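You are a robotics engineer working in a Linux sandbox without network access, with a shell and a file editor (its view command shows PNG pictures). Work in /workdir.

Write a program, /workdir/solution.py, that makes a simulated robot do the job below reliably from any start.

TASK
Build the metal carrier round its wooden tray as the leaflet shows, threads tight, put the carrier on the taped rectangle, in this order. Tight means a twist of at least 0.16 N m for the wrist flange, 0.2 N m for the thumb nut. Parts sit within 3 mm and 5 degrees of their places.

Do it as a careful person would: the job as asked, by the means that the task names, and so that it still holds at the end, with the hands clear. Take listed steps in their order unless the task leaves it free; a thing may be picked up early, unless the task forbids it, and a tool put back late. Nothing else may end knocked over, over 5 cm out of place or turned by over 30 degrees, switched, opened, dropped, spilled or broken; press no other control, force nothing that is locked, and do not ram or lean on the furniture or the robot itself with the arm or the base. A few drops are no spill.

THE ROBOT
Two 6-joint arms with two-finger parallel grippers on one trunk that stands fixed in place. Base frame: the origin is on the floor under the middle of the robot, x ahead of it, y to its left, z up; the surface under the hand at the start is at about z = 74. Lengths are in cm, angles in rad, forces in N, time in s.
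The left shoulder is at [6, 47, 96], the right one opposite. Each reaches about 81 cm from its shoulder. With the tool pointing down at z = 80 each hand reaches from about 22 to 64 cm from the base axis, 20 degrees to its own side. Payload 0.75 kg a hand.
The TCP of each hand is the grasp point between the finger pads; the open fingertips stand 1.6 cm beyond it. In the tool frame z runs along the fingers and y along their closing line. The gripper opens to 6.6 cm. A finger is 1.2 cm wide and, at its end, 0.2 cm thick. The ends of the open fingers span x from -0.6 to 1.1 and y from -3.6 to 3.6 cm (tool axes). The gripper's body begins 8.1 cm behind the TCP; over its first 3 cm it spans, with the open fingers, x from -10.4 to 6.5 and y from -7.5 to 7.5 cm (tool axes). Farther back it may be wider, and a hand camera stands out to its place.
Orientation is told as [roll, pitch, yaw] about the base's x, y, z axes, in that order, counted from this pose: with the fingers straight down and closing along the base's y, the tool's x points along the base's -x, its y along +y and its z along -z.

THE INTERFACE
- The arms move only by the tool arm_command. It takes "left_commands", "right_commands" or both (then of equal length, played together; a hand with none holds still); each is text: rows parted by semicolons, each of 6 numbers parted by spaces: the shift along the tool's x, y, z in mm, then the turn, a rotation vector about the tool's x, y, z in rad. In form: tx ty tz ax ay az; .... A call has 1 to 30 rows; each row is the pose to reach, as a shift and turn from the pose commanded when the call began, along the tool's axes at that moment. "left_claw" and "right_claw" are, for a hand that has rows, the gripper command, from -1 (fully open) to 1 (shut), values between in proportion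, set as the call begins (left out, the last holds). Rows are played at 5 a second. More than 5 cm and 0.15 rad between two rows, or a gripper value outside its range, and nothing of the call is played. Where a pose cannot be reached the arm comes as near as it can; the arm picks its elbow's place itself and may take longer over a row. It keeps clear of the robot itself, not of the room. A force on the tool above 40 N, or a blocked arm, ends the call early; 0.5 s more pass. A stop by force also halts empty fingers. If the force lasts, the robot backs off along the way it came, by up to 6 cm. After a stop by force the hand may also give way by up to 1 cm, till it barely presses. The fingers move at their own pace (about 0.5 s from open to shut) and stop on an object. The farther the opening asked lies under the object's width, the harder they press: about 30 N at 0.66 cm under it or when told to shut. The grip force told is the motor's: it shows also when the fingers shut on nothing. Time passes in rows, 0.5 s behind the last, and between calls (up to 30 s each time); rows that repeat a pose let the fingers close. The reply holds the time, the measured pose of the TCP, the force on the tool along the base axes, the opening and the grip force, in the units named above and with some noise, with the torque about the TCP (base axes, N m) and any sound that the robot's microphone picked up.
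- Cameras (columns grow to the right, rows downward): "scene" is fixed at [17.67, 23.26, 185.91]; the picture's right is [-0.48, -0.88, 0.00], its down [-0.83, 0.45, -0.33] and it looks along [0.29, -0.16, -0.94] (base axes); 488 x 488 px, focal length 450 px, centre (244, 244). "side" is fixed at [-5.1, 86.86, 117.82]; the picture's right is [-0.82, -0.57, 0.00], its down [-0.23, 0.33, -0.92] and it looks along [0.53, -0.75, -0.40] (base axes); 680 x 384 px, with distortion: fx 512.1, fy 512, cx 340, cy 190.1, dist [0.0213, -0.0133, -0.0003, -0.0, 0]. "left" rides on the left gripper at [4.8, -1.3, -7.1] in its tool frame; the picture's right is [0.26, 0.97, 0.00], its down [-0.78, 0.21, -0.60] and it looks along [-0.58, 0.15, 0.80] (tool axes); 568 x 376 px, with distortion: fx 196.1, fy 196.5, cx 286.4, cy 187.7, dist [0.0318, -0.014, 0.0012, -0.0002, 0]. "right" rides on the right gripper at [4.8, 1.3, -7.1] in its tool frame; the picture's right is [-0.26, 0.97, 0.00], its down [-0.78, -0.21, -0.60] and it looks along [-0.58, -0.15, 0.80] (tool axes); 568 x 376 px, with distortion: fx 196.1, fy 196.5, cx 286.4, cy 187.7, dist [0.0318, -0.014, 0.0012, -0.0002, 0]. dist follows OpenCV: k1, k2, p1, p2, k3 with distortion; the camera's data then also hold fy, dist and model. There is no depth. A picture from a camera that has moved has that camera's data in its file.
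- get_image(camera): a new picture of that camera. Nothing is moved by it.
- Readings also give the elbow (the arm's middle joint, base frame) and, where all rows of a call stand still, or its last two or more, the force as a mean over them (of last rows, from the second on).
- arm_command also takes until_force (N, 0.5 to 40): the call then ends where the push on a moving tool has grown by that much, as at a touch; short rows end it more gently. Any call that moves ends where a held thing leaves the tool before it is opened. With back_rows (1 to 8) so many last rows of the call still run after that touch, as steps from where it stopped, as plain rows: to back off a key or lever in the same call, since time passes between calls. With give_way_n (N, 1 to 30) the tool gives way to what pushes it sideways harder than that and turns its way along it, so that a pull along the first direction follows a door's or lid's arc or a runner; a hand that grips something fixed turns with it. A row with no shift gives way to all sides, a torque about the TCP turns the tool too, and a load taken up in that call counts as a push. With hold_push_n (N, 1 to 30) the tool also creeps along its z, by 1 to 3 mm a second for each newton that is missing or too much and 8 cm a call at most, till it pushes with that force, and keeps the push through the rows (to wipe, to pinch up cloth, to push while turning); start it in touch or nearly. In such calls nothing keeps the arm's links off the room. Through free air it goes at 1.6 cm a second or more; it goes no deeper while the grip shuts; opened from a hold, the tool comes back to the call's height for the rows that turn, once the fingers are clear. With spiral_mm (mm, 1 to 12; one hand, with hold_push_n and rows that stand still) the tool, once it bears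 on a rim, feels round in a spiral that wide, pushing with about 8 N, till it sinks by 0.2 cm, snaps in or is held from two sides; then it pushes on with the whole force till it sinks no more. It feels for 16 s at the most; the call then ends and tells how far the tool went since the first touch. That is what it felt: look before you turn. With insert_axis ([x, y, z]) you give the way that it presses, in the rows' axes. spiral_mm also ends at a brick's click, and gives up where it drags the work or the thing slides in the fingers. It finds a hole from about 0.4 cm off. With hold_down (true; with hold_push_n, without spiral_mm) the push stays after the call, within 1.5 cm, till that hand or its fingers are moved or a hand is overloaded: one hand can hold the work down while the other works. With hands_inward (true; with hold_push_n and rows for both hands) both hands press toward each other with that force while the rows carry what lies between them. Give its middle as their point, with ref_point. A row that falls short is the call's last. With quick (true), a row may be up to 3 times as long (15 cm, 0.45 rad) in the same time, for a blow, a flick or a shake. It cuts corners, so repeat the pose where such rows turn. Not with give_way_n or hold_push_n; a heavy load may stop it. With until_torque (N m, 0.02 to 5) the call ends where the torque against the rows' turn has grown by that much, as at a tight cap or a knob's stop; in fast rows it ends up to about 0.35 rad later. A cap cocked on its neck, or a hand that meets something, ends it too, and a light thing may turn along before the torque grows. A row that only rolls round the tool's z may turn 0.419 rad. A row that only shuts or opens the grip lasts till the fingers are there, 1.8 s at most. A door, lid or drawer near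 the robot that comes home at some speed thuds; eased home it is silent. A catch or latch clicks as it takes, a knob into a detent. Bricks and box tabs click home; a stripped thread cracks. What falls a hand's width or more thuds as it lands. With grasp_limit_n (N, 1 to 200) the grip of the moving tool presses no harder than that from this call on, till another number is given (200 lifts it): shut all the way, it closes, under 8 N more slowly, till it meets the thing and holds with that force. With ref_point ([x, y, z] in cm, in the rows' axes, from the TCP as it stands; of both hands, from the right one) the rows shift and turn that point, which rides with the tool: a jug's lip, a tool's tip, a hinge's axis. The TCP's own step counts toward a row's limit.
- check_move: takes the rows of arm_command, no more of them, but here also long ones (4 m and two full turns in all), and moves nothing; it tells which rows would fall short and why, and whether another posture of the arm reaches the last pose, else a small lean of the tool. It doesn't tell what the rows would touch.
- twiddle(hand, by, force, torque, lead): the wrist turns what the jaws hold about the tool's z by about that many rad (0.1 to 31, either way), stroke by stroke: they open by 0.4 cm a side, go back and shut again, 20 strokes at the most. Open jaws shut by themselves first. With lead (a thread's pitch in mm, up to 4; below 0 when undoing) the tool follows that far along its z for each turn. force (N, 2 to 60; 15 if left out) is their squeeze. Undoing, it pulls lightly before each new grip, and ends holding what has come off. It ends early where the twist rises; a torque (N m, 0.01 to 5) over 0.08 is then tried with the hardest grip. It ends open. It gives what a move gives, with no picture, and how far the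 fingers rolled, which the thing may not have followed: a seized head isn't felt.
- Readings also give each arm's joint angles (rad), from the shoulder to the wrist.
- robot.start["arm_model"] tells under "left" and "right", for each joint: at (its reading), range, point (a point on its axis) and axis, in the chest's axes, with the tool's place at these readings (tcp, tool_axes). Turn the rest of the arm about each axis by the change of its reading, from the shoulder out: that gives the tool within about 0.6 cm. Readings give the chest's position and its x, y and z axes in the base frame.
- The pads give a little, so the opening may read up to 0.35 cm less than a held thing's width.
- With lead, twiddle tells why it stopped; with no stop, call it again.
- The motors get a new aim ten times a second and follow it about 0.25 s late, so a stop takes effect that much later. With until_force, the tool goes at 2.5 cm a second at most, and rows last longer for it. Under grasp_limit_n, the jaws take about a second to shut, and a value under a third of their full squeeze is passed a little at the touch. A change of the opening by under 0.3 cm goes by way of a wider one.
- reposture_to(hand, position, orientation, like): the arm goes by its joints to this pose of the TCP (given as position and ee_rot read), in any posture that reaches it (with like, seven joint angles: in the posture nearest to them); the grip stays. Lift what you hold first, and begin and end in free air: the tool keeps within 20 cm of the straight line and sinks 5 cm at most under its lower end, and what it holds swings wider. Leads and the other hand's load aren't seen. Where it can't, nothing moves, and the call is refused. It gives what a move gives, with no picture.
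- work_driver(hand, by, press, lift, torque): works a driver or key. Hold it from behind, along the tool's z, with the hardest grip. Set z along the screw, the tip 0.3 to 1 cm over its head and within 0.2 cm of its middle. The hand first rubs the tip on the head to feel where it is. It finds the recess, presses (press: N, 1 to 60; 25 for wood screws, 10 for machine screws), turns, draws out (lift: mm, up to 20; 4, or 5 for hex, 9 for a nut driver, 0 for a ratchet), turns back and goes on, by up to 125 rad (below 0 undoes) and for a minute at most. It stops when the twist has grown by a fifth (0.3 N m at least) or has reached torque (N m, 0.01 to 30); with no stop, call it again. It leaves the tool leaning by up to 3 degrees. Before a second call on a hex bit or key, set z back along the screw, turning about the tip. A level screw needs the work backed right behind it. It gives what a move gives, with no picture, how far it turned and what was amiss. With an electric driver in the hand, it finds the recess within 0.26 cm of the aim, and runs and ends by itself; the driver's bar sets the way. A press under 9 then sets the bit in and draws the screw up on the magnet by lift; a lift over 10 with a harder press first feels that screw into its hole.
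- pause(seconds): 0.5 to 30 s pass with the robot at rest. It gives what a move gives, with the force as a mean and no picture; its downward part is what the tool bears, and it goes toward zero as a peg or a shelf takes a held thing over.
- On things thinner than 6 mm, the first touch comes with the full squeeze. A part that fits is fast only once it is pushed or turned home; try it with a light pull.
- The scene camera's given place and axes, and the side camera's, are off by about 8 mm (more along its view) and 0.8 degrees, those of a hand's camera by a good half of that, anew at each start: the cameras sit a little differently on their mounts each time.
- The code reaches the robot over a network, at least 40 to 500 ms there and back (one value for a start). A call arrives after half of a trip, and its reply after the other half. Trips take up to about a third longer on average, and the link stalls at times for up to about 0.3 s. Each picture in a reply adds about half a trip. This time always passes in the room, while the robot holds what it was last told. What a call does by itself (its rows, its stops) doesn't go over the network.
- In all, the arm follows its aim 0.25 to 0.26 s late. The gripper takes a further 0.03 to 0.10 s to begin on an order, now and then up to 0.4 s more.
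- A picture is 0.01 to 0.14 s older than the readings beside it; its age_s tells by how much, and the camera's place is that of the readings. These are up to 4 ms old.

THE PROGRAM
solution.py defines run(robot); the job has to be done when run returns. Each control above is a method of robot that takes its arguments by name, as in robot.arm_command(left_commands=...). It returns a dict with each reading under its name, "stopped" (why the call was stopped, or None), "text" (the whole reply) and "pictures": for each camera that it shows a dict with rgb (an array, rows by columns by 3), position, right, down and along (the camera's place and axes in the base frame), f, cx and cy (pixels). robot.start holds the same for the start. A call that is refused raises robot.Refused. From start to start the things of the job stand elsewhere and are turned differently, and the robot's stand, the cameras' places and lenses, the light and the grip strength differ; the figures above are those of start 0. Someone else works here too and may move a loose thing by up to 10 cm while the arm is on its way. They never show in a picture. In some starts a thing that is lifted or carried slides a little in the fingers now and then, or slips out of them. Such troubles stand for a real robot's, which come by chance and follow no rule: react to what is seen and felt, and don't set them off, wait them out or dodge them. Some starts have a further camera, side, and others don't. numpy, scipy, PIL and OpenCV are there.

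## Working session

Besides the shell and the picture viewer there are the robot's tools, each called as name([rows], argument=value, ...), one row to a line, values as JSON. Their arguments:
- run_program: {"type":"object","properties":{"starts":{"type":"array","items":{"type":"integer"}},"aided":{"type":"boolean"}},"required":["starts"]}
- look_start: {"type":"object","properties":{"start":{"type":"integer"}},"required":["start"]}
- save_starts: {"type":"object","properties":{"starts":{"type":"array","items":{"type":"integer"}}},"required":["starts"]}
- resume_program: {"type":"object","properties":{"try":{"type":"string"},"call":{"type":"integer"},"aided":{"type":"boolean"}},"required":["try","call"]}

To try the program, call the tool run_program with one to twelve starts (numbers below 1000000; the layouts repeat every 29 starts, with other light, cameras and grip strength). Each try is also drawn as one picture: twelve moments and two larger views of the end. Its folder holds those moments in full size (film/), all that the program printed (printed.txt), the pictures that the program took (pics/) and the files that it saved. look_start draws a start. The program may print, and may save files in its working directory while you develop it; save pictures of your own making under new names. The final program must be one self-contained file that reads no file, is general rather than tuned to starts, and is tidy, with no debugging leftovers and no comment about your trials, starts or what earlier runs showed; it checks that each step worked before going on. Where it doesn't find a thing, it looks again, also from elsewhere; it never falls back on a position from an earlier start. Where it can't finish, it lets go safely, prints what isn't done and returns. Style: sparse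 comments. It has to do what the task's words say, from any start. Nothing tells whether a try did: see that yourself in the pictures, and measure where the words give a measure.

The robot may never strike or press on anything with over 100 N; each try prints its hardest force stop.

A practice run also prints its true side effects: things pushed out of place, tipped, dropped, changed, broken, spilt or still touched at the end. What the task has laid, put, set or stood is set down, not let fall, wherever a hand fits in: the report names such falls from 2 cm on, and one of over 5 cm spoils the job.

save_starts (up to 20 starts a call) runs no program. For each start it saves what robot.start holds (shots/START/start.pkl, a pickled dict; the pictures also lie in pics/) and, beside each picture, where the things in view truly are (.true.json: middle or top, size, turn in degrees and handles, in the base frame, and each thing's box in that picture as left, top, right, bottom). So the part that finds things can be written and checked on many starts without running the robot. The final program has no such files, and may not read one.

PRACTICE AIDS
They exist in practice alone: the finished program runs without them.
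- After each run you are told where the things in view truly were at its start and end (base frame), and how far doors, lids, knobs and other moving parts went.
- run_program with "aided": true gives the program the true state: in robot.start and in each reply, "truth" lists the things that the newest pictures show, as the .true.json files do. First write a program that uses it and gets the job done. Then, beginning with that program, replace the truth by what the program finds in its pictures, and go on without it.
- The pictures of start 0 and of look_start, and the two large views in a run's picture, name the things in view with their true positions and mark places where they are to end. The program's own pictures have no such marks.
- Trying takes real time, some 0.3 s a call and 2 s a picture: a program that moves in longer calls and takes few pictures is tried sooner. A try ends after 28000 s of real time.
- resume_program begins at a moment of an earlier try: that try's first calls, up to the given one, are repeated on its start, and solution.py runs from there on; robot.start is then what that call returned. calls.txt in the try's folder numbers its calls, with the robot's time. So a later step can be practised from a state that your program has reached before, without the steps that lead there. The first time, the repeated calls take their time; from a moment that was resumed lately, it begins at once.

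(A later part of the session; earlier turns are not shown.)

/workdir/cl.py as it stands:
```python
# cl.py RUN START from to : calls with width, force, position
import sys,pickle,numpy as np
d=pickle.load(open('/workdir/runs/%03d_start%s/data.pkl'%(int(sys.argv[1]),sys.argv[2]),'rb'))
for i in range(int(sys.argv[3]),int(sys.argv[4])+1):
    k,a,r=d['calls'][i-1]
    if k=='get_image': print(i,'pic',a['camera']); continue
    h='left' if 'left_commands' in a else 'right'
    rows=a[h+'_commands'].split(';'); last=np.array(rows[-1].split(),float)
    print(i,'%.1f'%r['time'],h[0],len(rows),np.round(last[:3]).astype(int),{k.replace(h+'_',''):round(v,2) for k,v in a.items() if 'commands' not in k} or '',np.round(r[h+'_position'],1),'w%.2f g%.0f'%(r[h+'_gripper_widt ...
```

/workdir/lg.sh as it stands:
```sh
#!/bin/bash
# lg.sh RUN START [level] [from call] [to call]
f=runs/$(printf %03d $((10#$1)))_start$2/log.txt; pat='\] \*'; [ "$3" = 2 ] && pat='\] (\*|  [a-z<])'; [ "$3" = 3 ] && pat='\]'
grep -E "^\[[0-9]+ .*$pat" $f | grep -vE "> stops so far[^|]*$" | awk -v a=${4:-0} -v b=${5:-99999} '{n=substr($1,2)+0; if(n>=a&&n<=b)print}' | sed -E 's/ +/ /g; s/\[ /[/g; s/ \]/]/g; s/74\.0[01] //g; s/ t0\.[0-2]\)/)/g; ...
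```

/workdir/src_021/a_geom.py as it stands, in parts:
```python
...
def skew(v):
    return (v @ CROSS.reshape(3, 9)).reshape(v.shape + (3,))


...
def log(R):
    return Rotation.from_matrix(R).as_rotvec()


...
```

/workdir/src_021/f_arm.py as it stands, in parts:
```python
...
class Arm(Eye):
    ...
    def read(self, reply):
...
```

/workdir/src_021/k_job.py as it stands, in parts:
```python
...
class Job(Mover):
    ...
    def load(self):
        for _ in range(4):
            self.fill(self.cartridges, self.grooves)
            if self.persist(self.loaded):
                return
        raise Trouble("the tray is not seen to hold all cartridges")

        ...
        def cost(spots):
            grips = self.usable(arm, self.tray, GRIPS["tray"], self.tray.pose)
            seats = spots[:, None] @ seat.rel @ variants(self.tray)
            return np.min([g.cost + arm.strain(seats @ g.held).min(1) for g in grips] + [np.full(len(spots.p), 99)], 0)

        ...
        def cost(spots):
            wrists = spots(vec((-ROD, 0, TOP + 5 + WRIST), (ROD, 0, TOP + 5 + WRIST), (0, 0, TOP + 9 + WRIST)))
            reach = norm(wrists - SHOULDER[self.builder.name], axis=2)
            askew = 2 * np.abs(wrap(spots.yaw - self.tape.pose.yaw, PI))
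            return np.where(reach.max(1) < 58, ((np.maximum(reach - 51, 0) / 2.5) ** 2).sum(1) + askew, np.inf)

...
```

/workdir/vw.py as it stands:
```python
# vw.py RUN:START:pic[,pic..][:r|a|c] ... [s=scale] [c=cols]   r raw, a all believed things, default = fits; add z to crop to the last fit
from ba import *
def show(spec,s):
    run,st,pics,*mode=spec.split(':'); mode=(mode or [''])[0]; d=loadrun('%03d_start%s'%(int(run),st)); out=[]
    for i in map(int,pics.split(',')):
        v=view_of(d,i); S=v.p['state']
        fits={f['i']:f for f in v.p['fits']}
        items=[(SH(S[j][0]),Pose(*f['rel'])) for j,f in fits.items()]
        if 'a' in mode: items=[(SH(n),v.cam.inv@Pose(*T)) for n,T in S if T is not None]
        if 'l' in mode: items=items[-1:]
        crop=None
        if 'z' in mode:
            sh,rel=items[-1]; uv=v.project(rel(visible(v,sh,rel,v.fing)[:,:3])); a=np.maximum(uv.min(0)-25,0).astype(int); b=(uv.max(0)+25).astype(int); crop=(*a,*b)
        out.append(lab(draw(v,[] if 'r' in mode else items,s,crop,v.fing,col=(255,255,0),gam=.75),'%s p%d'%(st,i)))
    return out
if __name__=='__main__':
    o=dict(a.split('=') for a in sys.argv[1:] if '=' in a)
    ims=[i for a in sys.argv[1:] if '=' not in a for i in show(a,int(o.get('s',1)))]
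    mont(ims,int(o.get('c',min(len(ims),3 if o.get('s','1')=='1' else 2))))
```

View /workdir/runs/021_start52/film.png

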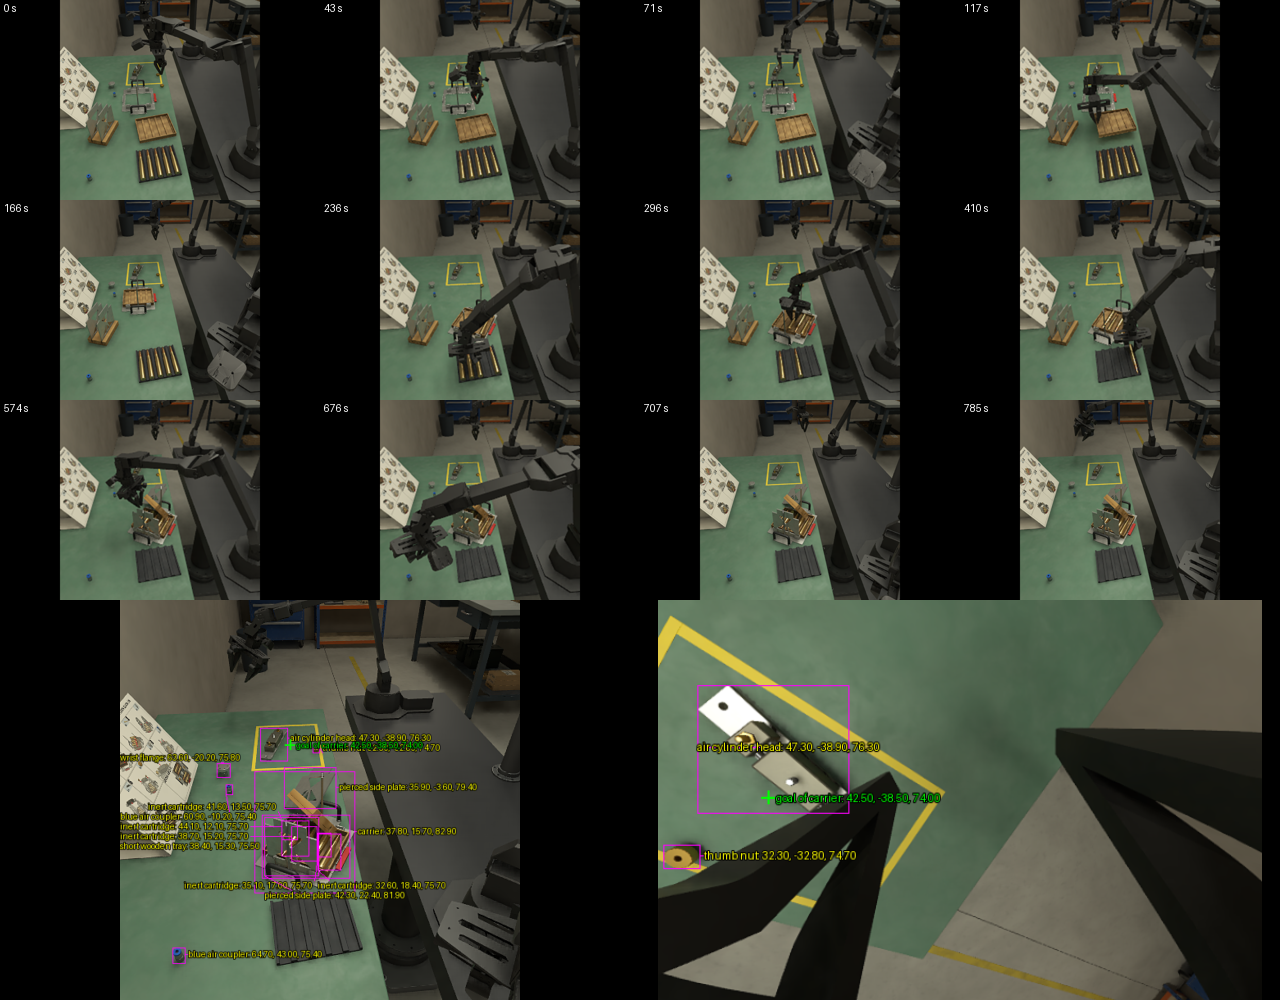

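```bash
cd /workdir && W=190 ./lg.sh 021 52 2 170 330 | cut -c1-190
```

```text
[172 324s p54] taken w1.76 F[0. -1. -9.] inhand [0.07 -0.01 0.11] T[-23.69 -5.14 5.2] y125 t90
[175 334s p55] sight cartridge [-0.28 -0.08 4.42|-0.0 -0.2 -0.0] w1.76 F[2. -1. 3.] T[0.03 3.28 5.9] y-88 t91
[177 336s p56] sight cartridge [-0.00 -0.05 2.70|0.0 -0.8 0.0] w1.76 F[-1. -1. 3.] T[-0.19 3.28 4.3] y-87 t91
[179 343s p57] sight cartridge [0.23 0.13 2.96|-0.0 1.4 0.7] w1.76 F[8. -4. -6.] T[-16.37 -16.77 4.4] y-48 t92
[181 346s p58] sight cartridge [0.11 0.08 1.56|0.0 1.5 -0.0] w1.76 F[-6. 4. 4.] T[-16.24 -16.59 2.9] y-53 t91
[181 346s p58] aligned [0.11 0.08 1.56|0.0 1.5 -0.0]
[183 349s p58] dipped [0.18 0.21 0.20|0.0 0.2 -0.3] w1.76 F[-3. 0. 6.] T[-16.24 -16.81 1.5] y-58 t90
[184 351s p58] lower True calls 1 [0.10 0.03 0.07|-0.0 -0.4 -0.7] w1.77 F[-11. 7. 24.] T[-16.24 -16.59 1.4] y-54 t91
[185 351s p59] sight cartridge [0.12 0.07 -0.03|-0.0 -0.4 -1.0] w1.77 F[-11. 7. 24.] T[-16.24 -16.59 1.4] y-54 t91
[189 356s p60] * TROUBLE the cartridge has to be taken anew way_in<align<aim<insert<lodge<lodge2<install<persist
[189 356s p60] * take left cartridge (37.81 37.84 75.37 y-84.3) lean0 skew0 cost0.0
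[198 373s p62] taken w1.79 F[1. -0. -11.] inhand [-0.01 -0. 0.1] T[-19.97 -10.64 5.2] y126 t91
[200 380s p63] sight cartridge [0.11 0.06 4.17|-0.0 0.5 0.2] w1.79 F[-9. 10. 1.] T[-0.01 3.15 5.9] y-87 t91
[202 382s p64] sight cartridge [0.04 -0.00 2.76|-0.0 -0.3 -0.2] w1.79 F[-7. 9. 2.] T[0.08 3.19 4.5] y-90 t90
[202 382s p64] aligned [0.04 -0.00 2.76|-0.0 -0.3 -0.2]
[204 386s p64] dipped [0.11 0.18 1.36|-0.0 -0.6 -0.1] w1.79 F[-0. 0. 3.] T[0.04 3.06 3.1] y-91 t90
[206 389s p64] lower True calls 2 [0.06 0.07 0.03|-0.0 -0.0 -0.0] w1.79 F[-4. 5. 5.] T[0.08 3.19 1.7] y-88 t91
[207 389s p65] sight cartridge [0.02 0.07 -0.01|-0.0 -0.9 -0.2] w1.79 F[-4. 5. 5.] T[0.08 3.19 1.7] y-88 t91
[211 394s p66] * installed cartridge [0.08 0.18 -0.05|-0.0 -1.0 -0.4] T[0.04 3.06 1.7] y-84 t91
[211 394s p66] * take left cartridge (30.92 37.28 75.33 y94.8 t0.4) lean0 skew0 cost0.1
[221 412s p68] taken w1.83 F[2. -1. -11.] inhand [0.04 -0.02 0.1] T[-16.16 -16.54 5.3] y-50 t91
[224 421s p69] sight cartridge [0.02 -0.02 3.95|0.0 2.5 -0.4] w1.82 F[-11. 8. 2.] T[0.04 6.68 5.7] y109 t94
[226 424s p70] sight cartridge [-0.00 -0.07 2.76|0.0 0.9 -0.4] w1.82 F[1. -2. 4.] T[0.09 6.59 4.6] y99 t92
[226 424s p70] aligned [-0.00 -0.07 2.76|0.0 0.9 -0.4]
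[228 427s p70] dipped [0.02 -0.22 1.31|-0.0 0.5 0.0] w1.82 F[-3. 1. 2.] T[0.04 6.46 3.1] y98 t92
[230 430s p70] lower True calls 2 [0.03 -0.11 -0.12|0.0 0.1 -0.1] w1.82 F[-0. 0. 6.] T[0.09 6.59 1.7] y95 t91
[231 430s p71] sight cartridge [0.18 -0.13 -0.08|0.0 0.8 -0.2] w1.82 F[-0. 0. 6.] T[0.09 6.59 1.7] y95 t91
[235 436s p72] * installed cartridge [0.03 -0.27 -0.10|0.0 0.9 -0.6] T[0.22 6.55 1.7] y92 t91
[237 438s p73] * loaded True 1 ['T[0.15 -6.51 1.7] y92 t91', 'T[0.11 -3.47 1.7] y-84 t91', 'T[0.15 0.29 1.7] y104 t91', 'T[0.07 3.64 1.7] y-90 t91', 'T[0.22 6.55 1.7] y92 t91']
[237 438s p73] * STEP 5 the side plates
[237 438s p73] * take left plate (60.12 19.88 75.00 y161.4) lean0 skew-18 cost10.3
[247 454s p75] taken w0.32 F[11. -5. 0.] inhand [-0.16 0.32 0.03|-1.4 -0.6 -0.6] T[-15.68 18.14 11.3] y100 t17
[250 465s p75] watch 1 dist 30 [-0.77 -0.08 0.63]
[252 465s p77] sight plate [-0.50 4.62 5.02|17.7 0.4 1.6] w0.32 F[15. -8. -1.] T[-8.44 2.18 12.5] y1 t18
[255 470s p79] sight plate [-0.57 3.13 3.71|12.6 0.7 1.4] w0.32 F[-12. 10. -0.] T[-8.46 1.15 11.2] y1 t12
[255 470s p79] * TROUBLE there is no place to put the plate down put_aside<way_in<align<aim<insert<lodge<lodge2<install<persist
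[260 493s p79] watch 1 dist 27 [0.8 0.06 0.6]
[262 493s p81] sight plate [-0.37 3.55 4.91|12.4 1.3 -0.5] w0.36 F[-1. -1. 4.] T[-8.33 1.54 12.4] y-180 t13
[262 493s p81] * TROUBLE there is no place to put the plate down put_aside<way_in<align<aim<insert<lodge<lodge2<install<persist
[267 516s p81] watch 1 dist 27 [-0.81 -0.12 0.58]
[269 516s p83] sight plate [-0.03 0.43 4.33|0.3 -0.2 -0.6] w0.36 F[-14. 9. -3.] T[-8.2 0.47 12.2] y0 t0
[272 519s p85] sight plate [0.09 0.04 2.97|-0.4 -0.2 0.0] w0.36 F[19. -12. -2.] T[-8.04 -0.01 10.8] y0 t0
[272 519s p85] aligned [0.09 0.04 2.97|-0.4 -0.2 0.0]
[275 521s p87] * TROUBLE the carrier is not where it should be measure<sight<align<aim<insert<lodge<lodge2<install<persist
[281 538s p88] watch 1 dist 26 [-0.79 0.03 0.61]
[283 538s p90] sight plate [-0.21 0.24 4.83|0.2 -0.0 -0.0] w0.36 F[1. -1. -8.] T[-8.35 -0.07 12.7] y0 t0
[286 541s p92] sight plate [0.03 -0.12 2.99|0.1 -0.1 0.2] w0.36 F[4. -2. 3.] T[-8.07 -0.37 10.8] y0 t0
[286 541s p92] aligned [0.03 -0.12 2.99|0.1 -0.1 0.2]
[291 546s p94] sight plate [0.07 0.25 2.91|0.3 -0.2 -0.1] w0.36 F[-6. 4. -5.] T[-8.04 -0.01 10.8] y0 t1
[291 546s p94] aligned [0.07 0.25 2.91|0.3 -0.2 -0.1]
[292 548s p94] dipped [0.07 -0.06 2.06|-0.7 -0.1 -0.2] w0.36 F[-8. 6. 2.] T[-8.08 -0.15 9.9] y0 t0
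[295 554s p94] lower True calls 3 [-0.02 0.05 0.08|0.0 0.0 0.0] w0.36 F[1. -1. 4.] T[-8.08 -0.15 7.9] y0 t0
[297 554s p96] sight plate [0.04 0.02 0.10|0.6 0.2 0.2] w0.36 F[1. -1. 4.] T[-8.08 -0.15 7.9] y0 t0
[312 579s p100] * installed plate [0.04 0.26 0.03|1.0 -0.1 0.1] T[-8.04 -0.01 7.9] y0 t0
[312 579s p100] * take left plate (64.82 18.46 75.00 y161.7) lean-15 skew29 cost14.7
[315 585s p101] * TROUBLE the plate is not where it should be measure<come_to<grasp<take<fetch<install<persist
[323 595s p105] hunt 104 left rack NO {}
[325 597s p106] hunt 105 left rack NO {}
[327 604s p107] hunt 106 scene rack NO {}
[330 608s p108] hunt 107 scene rack NO {}
```

```bash
cd /workdir && W=170 ./lg.sh 021 52 3 238 262 | cut -c1-170; python cl.py 021 52 238 256
```

```text
[239 441s p74] 73 left rack sh0.97 ti1.00 pa0.52 off0.8 d [-0.03 0.2 -0.] [0. 0. 0.5]
[239 441s p74] 73 left plate sh0.79 ti0.50 pa0.72 off0.5 d [-0.04 -0.03 0.02] [0.1 0.1 -0.2]
[241 444s p74] settle True 1 [0.00 -0.01 0.01|-0.1 -0.3 -0.2]
[242 446s p74] settle True 0 [-0.11 0.02 0.06|-0.2 -0.0 0.3]
[247 454s p75] 74 left plate sh0.84 ti0.50 pa0.59 off2.0 d [-0.23 0.26 -0.12] [1. 1.4 0.8]
[247 454s p75] 74 left plate sh0.83 ti0.50 pa0.57 off2.5 d [0.11 0.92 -0.06] [3.9 0.2 1.4]
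[247 454s p75] taken w0.32 F[11. -5. 0.] inhand [-0.16 0.32 0.03|-1.4 -0.6 -0.6] T[-15.68 18.14 11.3] y100 t17
[250 465s p75] watch 1 dist 30 [-0.77 -0.08 0.63]
[252 465s p77] 75 right carrier sh0.65 ti0.75 pa0.19 off1.9 d [0.43 0.11 0.03] [0. -0.1 -0.9]
[252 465s p77] 75 right plate sh0.27 ti0.50 pa0.84 off2.9 d [1.35 -0.83 -0.29] [-2.6 -4.4 0.3]
[252 465s p77] 75 right plate sh0.87 ti0.50 pa0.88 off3.9 d [4.16 -1.85 0.68] [-7.5 -15.5 -0.1]
[252 465s p77] 76 left carrier sh0.78 ti0.84 pa0.32 off1.7 d [-0.24 -0.08 -0.08] [0.1 -0.1 0.3]
[252 465s p77] 76 left plate sh0.77 ti0.50 pa0.60 off1.6 d [-0.14 -0.13 0.01] [-0. 0.3 0.3]
[252 465s p77] 76 left plate sh0.80 ti0.50 pa0.60 off1.9 d [-0.31 -0.04 0.31] [-0.4 -0.4 0.1]
[252 465s p77] sight plate [-0.50 4.62 5.02|17.7 0.4 1.6] w0.32 F[15. -8. -1.] T[-8.44 2.18 12.5] y1 t18
[255 470s p79] 77 right carrier sh0.53 ti0.75 pa0.14 off2.2 d [-0.18 0.57 -0.01] [0. -0. 0.6]
[255 470s p79] 77 right carrier sh0.58 ti0.75 pa0.14 off2.3 d [-0.25 1.04 -0.4] [-0.5 -0.1 -1.3]
[255 470s p79] 77 right plate sh0.37 ti0.50 pa0.85 off3.1 d [1.22 -0.65 -0.26] [-2.6 -3.9 -0.5]
[255 470s p79] 77 right plate sh0.83 ti0.50 pa0.87 off2.8 d [2.48 -1.15 0.65] [-5.1 -9.9 0.2]
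[255 470s p79] 78 left carrier sh0.86 ti0.87 pa0.43 off3.3 d [0.29 -0.79 0.08] [0.1 0.1 1.3]
[255 470s p79] 78 left plate sh0.77 ti0.50 pa0.58 off2.3 d [-0.49 0.05 0.17] [0.7 1.1 0.2]
[255 470s p79] 78 left plate sh0.74 ti0.50 pa0.59 off2.5 d [-1.05 0.35 0.28] [0.7 1.3 0.1]
[255 470s p79] sight plate [-0.57 3.13 3.71|12.6 0.7 1.4] w0.32 F[-12. 10. -0.] T[-8.46 1.15 11.2] y1 t12
[255 470s p79] * TROUBLE there is no place to put the plate down put_aside<way_in<align<aim<insert<lodge<lodge2<install<persist
[260 493s p79] watch 1 dist 27 [0.8 0.06 0.6]
[262 493s p81] 79 right carrier sh0.31 ti1.00 pa0.21 off1.8 d [-0.16 -0.14 -0.01] [-0. -0. 1.9]
[262 493s p81] 79 right carrier sh0.33 ti1.00 pa0.22 off0.7 d [-0.27 -0.14 0.09] [0.1 0.1 2.3]
[262 493s p81] 79 right plate sh0.28 ti0.50 pa0.75 off3.6 d [1.37 -0.27 0.72] [-2.1 -5.1 1.2]
[262 493s p81] 79 right plate sh0.80 ti0.50 pa0.77 off4.0 d [3.55 -1.33 1.24] [-5. -11.6 0.3]
[262 493s p81] 80 left carrier sh0.70 ti0.62 pa0.39 off1.7 d [-0.02 0.09 -0.09] [0.1 -0. -0.6]
[262 493s p81] 80 left plate sh0.74 ti0.50 pa0.61 off2.0 d [-0.17 -0.07 0.09] [0.6 0.1 -1.5]
[262 493s p81] 80 left plate sh0.75 ti0.50 pa0.61 off2.4 d [-0.34 0.04 0.73] [0.8 0.4 -1.5]
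[262 493s p81] sight plate [-0.37 3.55 4.91|12.4 1.3 -0.5] w0.36 F[-1. -1. 4.] T[-8.33 1.54 12.4] y-180 t13
[262 493s p81] * TROUBLE there is no place to put the plate down put_aside<way_in<align<aim<insert<lodge<lodge2<install<persist
238 441.4 l 11 [-177  -61  -14]  [60.2 22.4 92.9] w2.30 g0 [ 2 -2  4]  
239 pic left
240 443.1 l 3 [-1  5 13]  [60.1 22.6 91.8] w2.30 g0 [-2  0  4]  
241 444.1 l 2 [  2  -7 -15]  [60.3 22.5 91.8] w2.30 g0 [ 5 -3  0]  
242 446.0 l 6 [-1  4 33]  [60.8 22.3 89.9] w2.30 g0 [-15   7   1]  
243 448.2 l 8 [  1  -2 -12] {'grasp_limit_n': 13, 'claw': 1.0} [60.8 22.3 89.8] w0.72 g26 [14 -7  5]  
244 449.7 l 4 [0 1 1]  [60.7 22.3 89.8] w0.71 g25 [12 -5  4]  
245 452.6 l 11 [ -1 -20 -55]  [60.4 22.4 92.9] w0.57 g13 [  3  -1 -11]  
246 454.2 l 5 [ 0 11 21] {'grasp_limit_n': 200, 'claw': 1.0} [60.4 22.4 92.8] w0.32 g32 [11 -5  0]  
247 pic left
248 458.6 l 17 [ 57 141 -62]  [44.7 21.6 94.2] w0.32 g32 [15 -8 -1]  
249 459.7 r 2 [0 1 6] {'claw': -1.0} [ 32.8 -50.1  97.6] w6.62 g0 [0 0 6]  
250 465.0 r 23 [-36 588 -37]  [37.8  8.4 96.7] w6.62 g0 [ -7 -12   0]  
251 pic right
252 pic left
253 470.3 l 18 [ 0  2 31]  [44.6 21.6 92.8] w0.32 g32 [-12  10   0]  
254 pic right
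255 pic left
256 476.9 r 24 [ 383 -204 -401]  [ 32.6 -49.9  97.2] w6.62 g0 [11  0 -1]  
```

```bash
cd /workdir && python - <<'EOF'
import pickle
d=pickle.load(open('runs/021_start52/data.pkl','rb'))
print(d.keys())
for i,(k,a,r) in enumerate(d['calls']):
    if 236<=i+1<=316 and r.get('truth'):
        P=[(t['centre'],t.get('yaw'),t.get('tilt')) for t in r['truth'] if 'plate' in t['name']]
        if k=='get_image': print(i+1,k,a,P)
EOF
python cl.py 021 52 256 282; python vw.py 21:52:73,74,75,76,77,78,79,80,81 s=1 c=3
```

```text
dict_keys(['pics', 'calls', 'x', 'state', 'sight'])
237 get_image {'camera': 'left'} [([60.4, 20.3, 82.5], -18.0, 0), ([65.1, 18.7, 82.5], -18.0, 0)]
239 get_image {'camera': 'left'} [([60.4, 20.3, 82.5], -18.0, 0), ([65.1, 18.7, 82.5], -18.0, 0)]
247 get_image {'camera': 'left'} [([61.9, 20.7, 85.3], -18.0, 17), ([67.7, 20.6, 84.4], -18.0, 16)]
251 get_image {'camera': 'right'} [([44.4, 21.8, 86.5], -117.0, 18), ([55.4, 10.6, 83.2], -116.0, 16)]
252 get_image {'camera': 'left'} [([44.4, 21.8, 86.5], -117.0, 18), ([55.4, 10.6, 83.1], -116.0, 16)]
254 get_image {'camera': 'right'} [([43.5, 22.3, 85.2], -117.0, 12), ([54.0, 11.1, 84.6], -116.0, 6)]
255 get_image {'camera': 'left'} [([43.5, 22.3, 85.2], -117.0, 12), ([54.0, 11.1, 84.6], -116.0, 6)]
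261 get_image {'camera': 'right'} [([43.8, 21.9, 86.4], 61.0, 13), ([33.8, -1.8, 80.2], 178.0, 79)]
262 get_image {'camera': 'left'} [([43.8, 21.9, 86.4], 61.0, 13), ([33.8, -1.8, 80.2], 178.0, 79)]
268 get_image {'camera': 'right'} [([42.8, 22.3, 86.2], -119.0, 0), ([35.8, -3.6, 79.4], 180.0, 71)]
269 get_image {'camera': 'left'} [([42.8, 22.3, 86.2], -119.0, 0), ([35.8, -3.6, 79.4], 180.0, 71)]
271 get_image {'camera': 'right'} [([42.3, 22.4, 84.8], -119.0, 0), ([35.8, -3.6, 79.4], 180.0, 71)]
272 get_image {'camera': 'left'} [([42.3, 22.4, 84.8], -119.0, 0), ([35.8, -3.6, 79.4], 180.0, 71)]
274 get_image {'camera': 'right'} [([42.4, 22.5, 84.6], -119.0, 0), ([35.8, -3.6, 79.4], 180.0, 71)]
275 get_image {'camera': 'left'} [([42.4, 22.5, 84.6], -119.0, 0), ([35.8, -3.6, 79.4], 180.0, 71)]
277 get_image {'camera': 'right'} [([42.4, 22.5, 84.6], -119.0, 0), ([35.8, -3.6, 79.4], 180.0, 71)]
282 get_image {'camera': 'right'} [([42.4, 22.7, 86.7], -119.0, 0), ([35.8, -3.6, 79.4], 180.0, 71)]
283 get_image {'camera': 'left'} [([42.4, 22.7, 86.7], -119.0, 0), ([35.8, -3.6, 79.4], 180.0, 71)]
285 get_image {'camera': 'right'} [([42.0, 22.6, 84.8], -119.0, 0), ([35.8, -3.6, 79.4], 180.0, 71)]
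286 get_image {'camera': 'left'} [([42.0, 22.6, 84.8], -119.0, 0), ([35.8, -3.6, 79.4], 180.0, 71)]
290 get_image {'camera': 'right'} [([42.3, 22.4, 84.8], -119.0, 1), ([35.8, -3.6, 79.4], 180.0, 71)]
291 get_image {'camera': 'left'} [([42.3, 22.4, 84.8], -119.0, 1), ([35.8, -3.6, 79.4], 180.0, 71)]
296 get_image {'camera': 'right'} [([42.2, 22.5, 81.9], -119.0, 0), ([35.9, -3.6, 79.4], 180.0, 72)]
297 get_image {'camera': 'left'} [([42.2, 22.5, 81.9], -119.0, 0), ([35.9, -3.6, 79.4], 180.0, 72)]
306 get_image {'camera': 'right'} [([42.3, 22.4, 81.9], -119.0, 0), ([35.9, -3.6, 79.4], 179.0, 72)]
307 get_image {'camera': 'left'} [([42.3, 22.4, 81.9], -119.0, 0), ([35.9, -3.6, 79.4], 179.0, 72)]
310 get_image {'camera': 'left'} [([42.3, 22.4, 81.9], -119.0, 0), ([35.9, -3.6, 79.4], 179.0, 72)]
312 get_image {'camera': 'left'} [([42.3, 22.4, 81.9], -119.0, 0), ([35.9, -3.6, 79.4], 179.0, 72)]
315 get_image {'camera': 'left'} [([42.3, 22.4, 81.9], -119.0, 0), ([35.9, -3.6, 79.4], 179.0, 72)]
256 476.9 r 24 [ 383 -204 -401]  [ 32.6 -49.9  97.2] w6.62 g0 [11  0 -1]  
257 483.7 l 30 [ 121  -84 -200]  [ 35.6  15.8 113.5] w0.36 g32 [ 8 -9  2]  
258 486.7 l 12 [-110  -81  190]  [40.  23.3 93.5] w0.36 g33 [-1 -1  4]  
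259 487.8 r 2 [-3  2  1] {'claw': -1.0} [ 32.4 -49.9  97.2] w6.62 g0 [-5 -1 -3]  
260 493.1 r 23 [-34 597  30]  [37.8  9.  90.5] w6.62 g0 [ -6 -10   2]  
261 pic right
262 pic left
263 499.5 r 24 [ 243 -320 -447]  [ 32.7 -50.   97.3] w6.62 g0 [11  0  0]  
264 506.4 l 30 [  27   81 -102]  [ 33.5  17.3 103.1] w0.36 g33 [-9 10 -7]  
265 509.6 l 13 [-56 118  83]  [45.  20.9 93.6] w0.36 g33 [-14   9  -3]  
266 510.6 r 2 [-4  1  1] {'claw': -1.0} [ 32.5 -50.   97.2] w6.62 g0 [ 0 -1  0]  
267 516.0 r 23 [-25 601  24]  [37.2  9.4 91.1] w6.62 g0 [ -9 -13   2]  
268 pic right
269 pic left
270 518.6 l 5 [ 6 -3 -4]  [44.8 21.  92.3] w0.36 g33 [ 19 -12  -2]  
271 pic right
272 pic left
273 520.7 l 2 [-1  2  2]  [44.8 21.1 92. ] w0.36 g33 [ 18 -11  -2]  
274 pic right
275 pic left
276 524.1 r 7 [  25   64 -116]  [31.3  2.3 99.1] w6.62 g0 [ 9 15  1]  
277 pic right
278 529.7 r 21 [ 321 -336 -247]  [ 32.5 -50.1 104.2] w6.62 g0 [10  0  2]  
279 530.7 l 2 [  5   3 -20]  [44.7 21.3 93.8] w0.36 g33 [ 1 -1 -8]  
280 531.8 r 2 [-3  1  2] {'claw': -1.0} [ 32.4 -50.1 104.1] w6.62 g0 [6 0 4]  
281 538.3 r 29 [ 50 653  72]  [30.8 14.3 92.1] w6.62 g0 [ -4 -14   2]  
282 pic right
```

View /workdir/v/a.png

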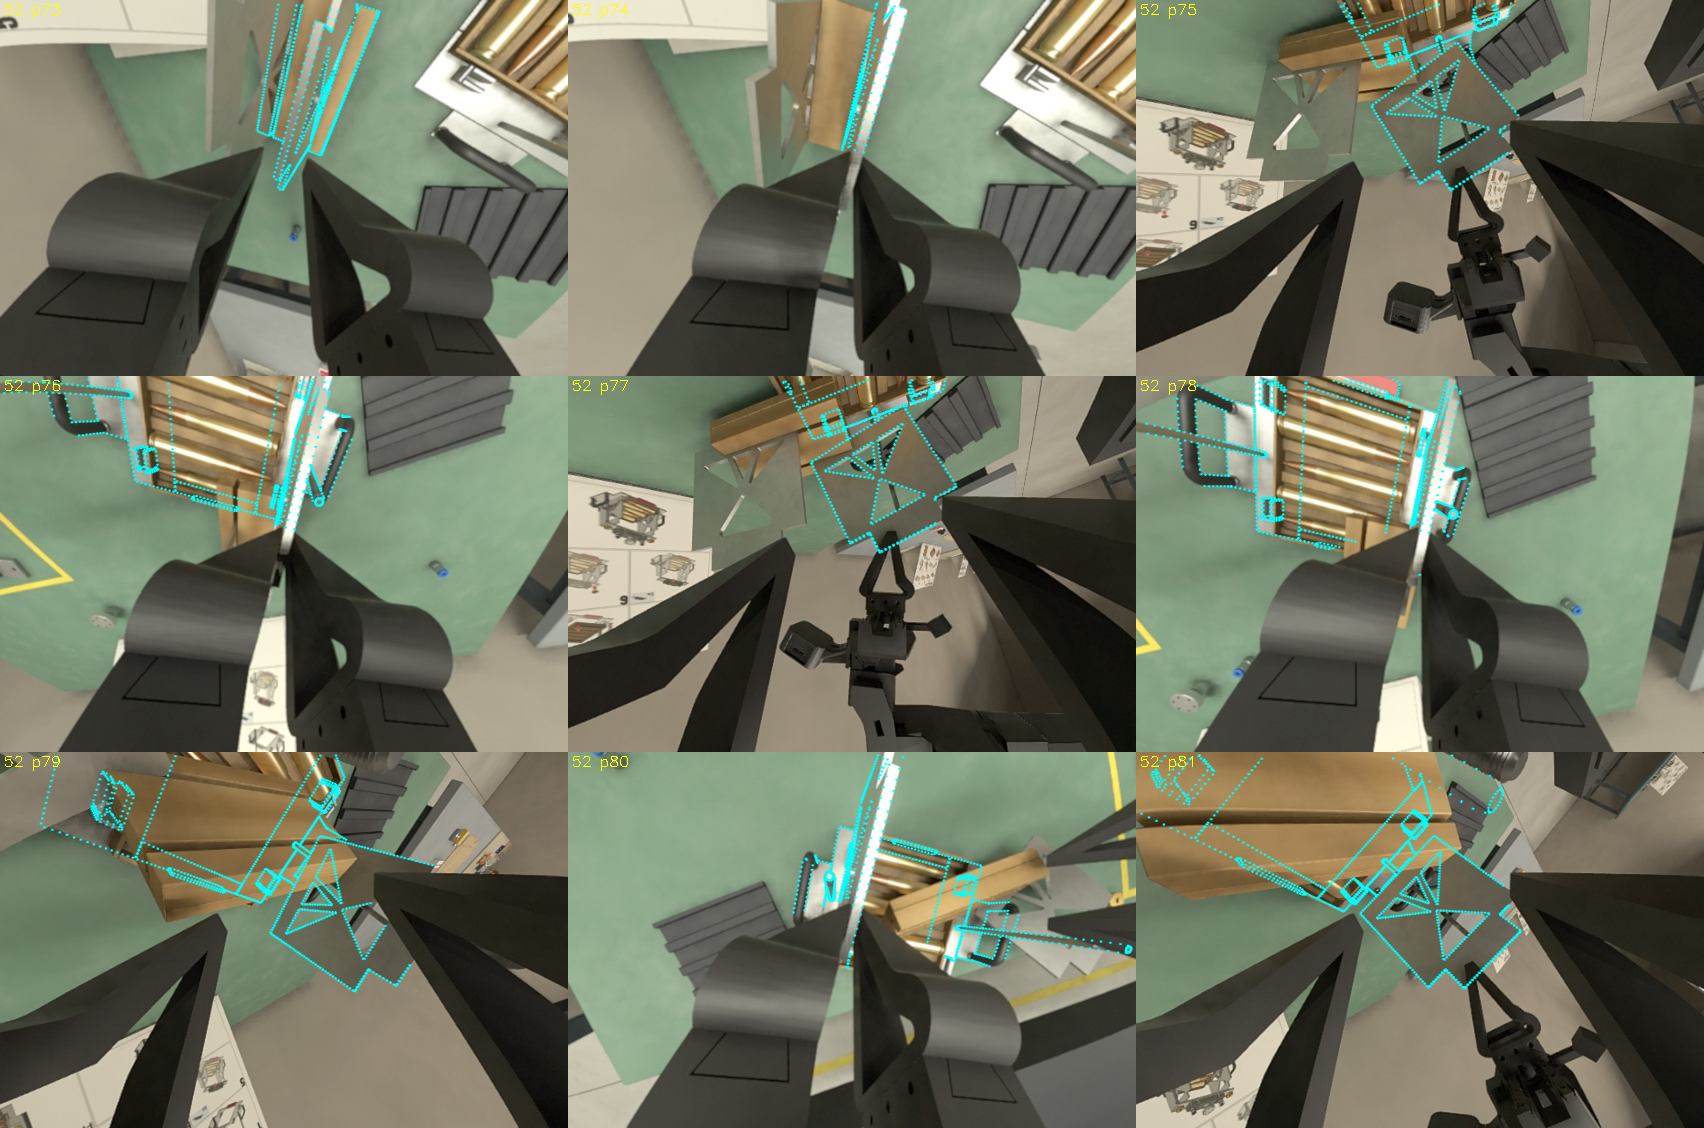

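```bash
cd /workdir && cat > q17.py <<'EOF'
import glob,re,pickle,numpy as np
np.set_printoptions(precision=2,suppress=True,linewidth=200)
for f in sorted(glob.glob('runs/0[12]*/log.txt')):
    L=open(f).read().split('\n'); d=None
    for l in L:
        m=re.match(r'\[(\d+) .*\* take left plate \(([-\d.]+) ([-\d.]+) \S+ y([-\d.]+).*lean(-?\d+) skew(-?\d+) cost([\d.]+)',l)
        if not m: continue
        try: d=d or pickle.load(open(f[:-7]+'data.pkl','rb'))['calls']
        except Exception: break
        n=int(m[1]); 
        try: off=n-min(n,len(d)) 
        except: continue
        seq=d[n:n+24]; pl=lambda r:[(np.array(t['centre']),t.get('tilt')) for t in r.get('truth') or [] if 'plate' in t['name']]
        k=next((i for i,(c,a,r) in enumerate(seq) if c=='arm_command' and a.get('left_claw')==1),None)
        if k is None: continue
        j=next((i for i in range(k,len(seq)) if seq[i][0]=='get_image'),None)
        b=next((i for i in range(k,-1,-1) if seq[i][0]=='get_image'),None)
        if j is None or b is None: continue
        A,B=pl(seq[b][2]),pl(seq[j][2])
        ws=[(round(r['left_gripper_width'],2),round(r['left_finger_force'])) for c,a,r in seq[k:j]]
        p0=np.array(seq[k][2]['left_position']); p1=np.array(seq[j-1][2]['left_position']); yaw=np.radians(float(m[4])); nrm=np.array([np.cos(yaw),np.sin(yaw),0]); nrm*=np.sign(nrm@(p0-(6,47,0)))
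        mv=[(np.round(y[0]-x[0],1),y[1]) for x,y in zip(A,B)] if len(A)==len(B) else '?'
        r=np.hypot(float(m[2])-6,float(m[3])-47)
        if int(m[6]) or any(0.25<np.abs(x[0]).max()<2.4 for x in mv if x!='?'): print(f[5:-8],'r%.0f lean%s skew%s c%s'%(r,m[5],m[6],m[7]),ws,'out %.2f up %.2f'%((p1-p0)@nrm,(p1-p0)[2]),' '.join('%s t%s'%x for x in mv) if mv!='?' else mv)
EOF
python q17.py 2>&1 | cut -c1-210; grep -o "^[0-9]* \|L:plat[^ ]*" dry_all.txt | tr '\n' ' ' | sed 's/ \([0-9][0-9]*\)  /\n\1 /g' | grep "s[0-9-]*e"; grep -n "def rack_shape" -A14 src/c_parts.py;  grep -n "def plate_shape" -A22 src/c_parts.py
```

```text
014_start1 r65 lean30 skew18 c11.3 [(0.7, 7), (0.36, 7), (0.36, 33)] out -0.06 up 3.79 [0. 0. 0.] t0 [ 1.3 -1.7  3.7] t18
014_start4 r59 lean30 skew-6 c7.4 [(0.38, 8), (0.02, 25), (0.02, 26), (1.4, 0), (1.4, 0)] out -0.05 up 9.81 [0. 0. 0.] t0 [0.7 1.8 0. ] t0
015_start4 r59 lean30 skew-6 c7.5 [(0.38, 14), (0.37, 14), (0.34, 33)] out -0.41 up 3.16 [0. 0. 0.] t2 [0.2 0.2 3.2] t6
015_start5 r59 lean0 skew-12 c8.4 [(0.48, 14), (0.37, 13), (0.33, 33)] out -0.05 up 3.77 [0. 0. 0.] t0 [1.4 0.3 3.8] t11
015_start8 r59 lean0 skew12 c8.4 [(0.49, 14), (0.37, 12), (0.37, 26)] out 0.06 up 3.97 [0. 0. 0.] t0 [ 1.2 -0.6  4. ] t12
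017_start17 r65 lean30 skew-12 c9.2 [(0.51, 14), (0.36, 13), (0.34, 33)] out -0.00 up 3.69 [0. 0. 0.] t0 [1.1 0.9 3.7] t11
017_start19 r60 lean-15 skew12 c9.3 [(0.5, 13), (0.52, 13), (0.32, 33)] out -0.23 up 2.46 [1.1 0.1 2.5] t10 [ 3.1 -0.3  0. ] t3
017_start19 r65 lean-15 skew29 c14.3 [(1.17, 11), (1.16, 11), (0.36, 13), (0.35, 33)] out -0.04 up 3.54 [0. 0. 0.] t0 [ 3.4 -0.6  4.2] t32
017_start22 r62 lean30 skew-12 c10.1 [(0.52, 12), (0.38, 11), (0.36, 24)] out 0.04 up 3.63 [0. 0. 0.] t0 [1.3 0.8 3.7] t12
017_start30 r65 lean30 skew18 c11.3 [(0.64, 27), (0.64, 26), (0.38, 10), (0.34, 33)] out -0.00 up 3.79 [0. 0. 0.] t0 [ 1.5 -1.4  4. ] t17
018_start58 r59 lean15 skew12 c8.3 [(0.5, 14), (0.39, 11), (0.33, 33)] out -0.14 up 3.51 [0. 0. 0.] t0 [ 1.  -0.6  3.6] t11
018_start62 r59 lean30 skew-6 c7.5 [(0.36, 14), (0.0, 18), (0.0, 18), (1.42, 0), (1.42, 0)] out -0.11 up 7.47 [0. 0. 0.] t0 [-10.4  -2.5  -6.3] t98
018_start63 r59 lean-15 skew12 c8.6 [(0.48, 14), (0.36, 13), (0.34, 32)] out -0.25 up 3.86 [0. 0. 0.] t0 [1.1 0.3 3.9] t12
018_start66 r59 lean0 skew12 c8.4 [(0.51, 14), (0.37, 10), (0.33, 33)] out -0.02 up 3.72 [0. 0. 0.] t0 [ 1.1 -0.6  3.8] t12
019_start5 r59 lean0 skew-12 c8.4 [(0.48, 14), (0.36, 10), (0.37, 33)] out 0.06 up 3.92 [0. 0. 0.] t2 [1.5 0.2 4. ] t12
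020_start80 r62 lean30 skew-12 c9.8 [(0.47, 13), (0.37, 12), (0.36, 32)] out 0.11 up 3.89 [0. 0. 0.] t0 [1.6 0.8 4. ] t12
020_start91 r59 lean30 skew-6 c8.0 [(0.37, 14), (0.36, 14), (0.33, 33)] out -0.01 up 3.72 [0. 0. 0.] t0 [0.7 0.2 3.8] t6
021_start52 r61 lean0 skew-18 c10.3 [(0.72, 26), (0.71, 25), (0.57, 13), (0.32, 32)] out -0.38 up 2.99 [1.5 0.4 2.8] t17 [2.6 1.9 1.9] t16
021_start59 r65 lean-30 skew-18 c11.6 [(0.68, 22), (0.68, 23), (0.4, 12), (0.31, 33)] out 0.01 up 4.01 [0. 0. 0.] t0 [ 1.8 -1.5  4.3] t18
021_start95 r54 lean0 skew0 c1.7 [(0.36, 26), (0.02, 19), (1.4, 0), (1.4, 0)] out -3.24 up 3.18 [-0.1 -0.3  0. ] t0 [0. 0. 0.] t0
021_start95 r59 lean0 skew12 c8.5 [(0.48, 13), (0.38, 12), (0.32, 26)] out 0.08 up 4.15 [0. 0. 0.] t0 [ 1.6 -0.6  4.2] t13
1  L:plat/30(3) L:plat/-30s-18e2(11)
0 L:plat/15(2) L:plat/15s-12e2(9)
5 L:plat(1) L:plats-12e2(8)
8 L:plat(2) L:plats12e2(9)
17 L:plat/30(2) L:plat/-30s12e2(9)
19 L:plat/-15s12e2(9) L:plat/-15s24e2(14)
22 L:plat/30(2) L:plat/30s-12e2(10)
23 L:plats-18e2(10) L:plat/-15s29e2(15)
101:def rack_shape(x=4.5, y=7.03, z=2.7, board=0.9, slot=2.5, gap=0.25):
102-    S = Shape()
103-    S.block((-x, x), (-y, y), (0, board))
104-    S.bulk((-x, x), (-y, y), (0, z))
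105-    for xs in ((-x, -slot - gap), (gap - slot, slot - gap), (slot + gap, x)):
106-        S.block(xs, (-y, y), (board, z))
107-    S.paint(grid((-3.5, 0, 3.5), (-6, -2, 2, 6), [z]), WARM, 2)
108-    S.paint(np.r_[grid((-6.5, 6.5), (-5, 0, 5), [0]), grid((-3, 3), (-9, 9), [0])], GROUND, 0.7)
109-    return S
110-
111-
112-def head_shape(x=10.8, y=1.97, bar=0.68, hole=0.34, body_x=3.52, body_y=1.81, body=3.26, k0=4.49, k1=6.56, ky=1.63,
113-               kz=2.86, nut=0.71, nut_z=3.16, nipple=0.34, nipple_z=4.3, stud=0.3, stud_z=4.6):
114-    S = Shape()
115-    S.block((-x, x), (-y, y), (0, bar))
82:def plate_shape(x=0.2, y=6.6, z=15.0, shoulder=12.36, tab=4.0, a=3.48, az=11.58, bz=7.0, sill=2.17, c=1.45, cz=5.8,
83-                d=2.1, e=5.57, f=0.5, fz=6.7):
84-    S = Shape()
85-    for ys, zs in (((-y, y), (0, shoulder)), ((-tab, tab), (shoulder, z))):
86-        S.block((-x, x), ys, zs, 0)
87-        S.bulk((-x, x), ys, zs)
88-    half = [(y, 0), (y, shoulder), (tab, shoulder), (tab, z)]
89-    outline = half + [(-u, v) for u, v in half[::-1]]
90-    holes = [[(-a, az), (a, az), (0, bz)], [(-c, sill), (c, sill), (0, cz)]]
91-    holes += [[(s * d, sill), (s * e, sill), (s * f, fz)] for s in SIDES]
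92-    for s in SIDES:
93-        S.loop([(s * x, u, v) for u, v in outline])
94-        for hole in holes:
95-            S.loop([(s * x, u, v) for u, v in hole], 0.5, s * EX)
96-    for u, v in outline:
97-        S.line((-x, u, v), (x, u, v), 2)
98-    return S
99-
100-
101-def rack_shape(x=4.5, y=7.03, z=2.7, board=0.9, slot=2.5, gap=0.25):
102-    S = Shape()
103-    S.block((-x, x), (-y, y), (0, board))
104-    S.bulk((-x, x), (-y, y), (0, z))
```

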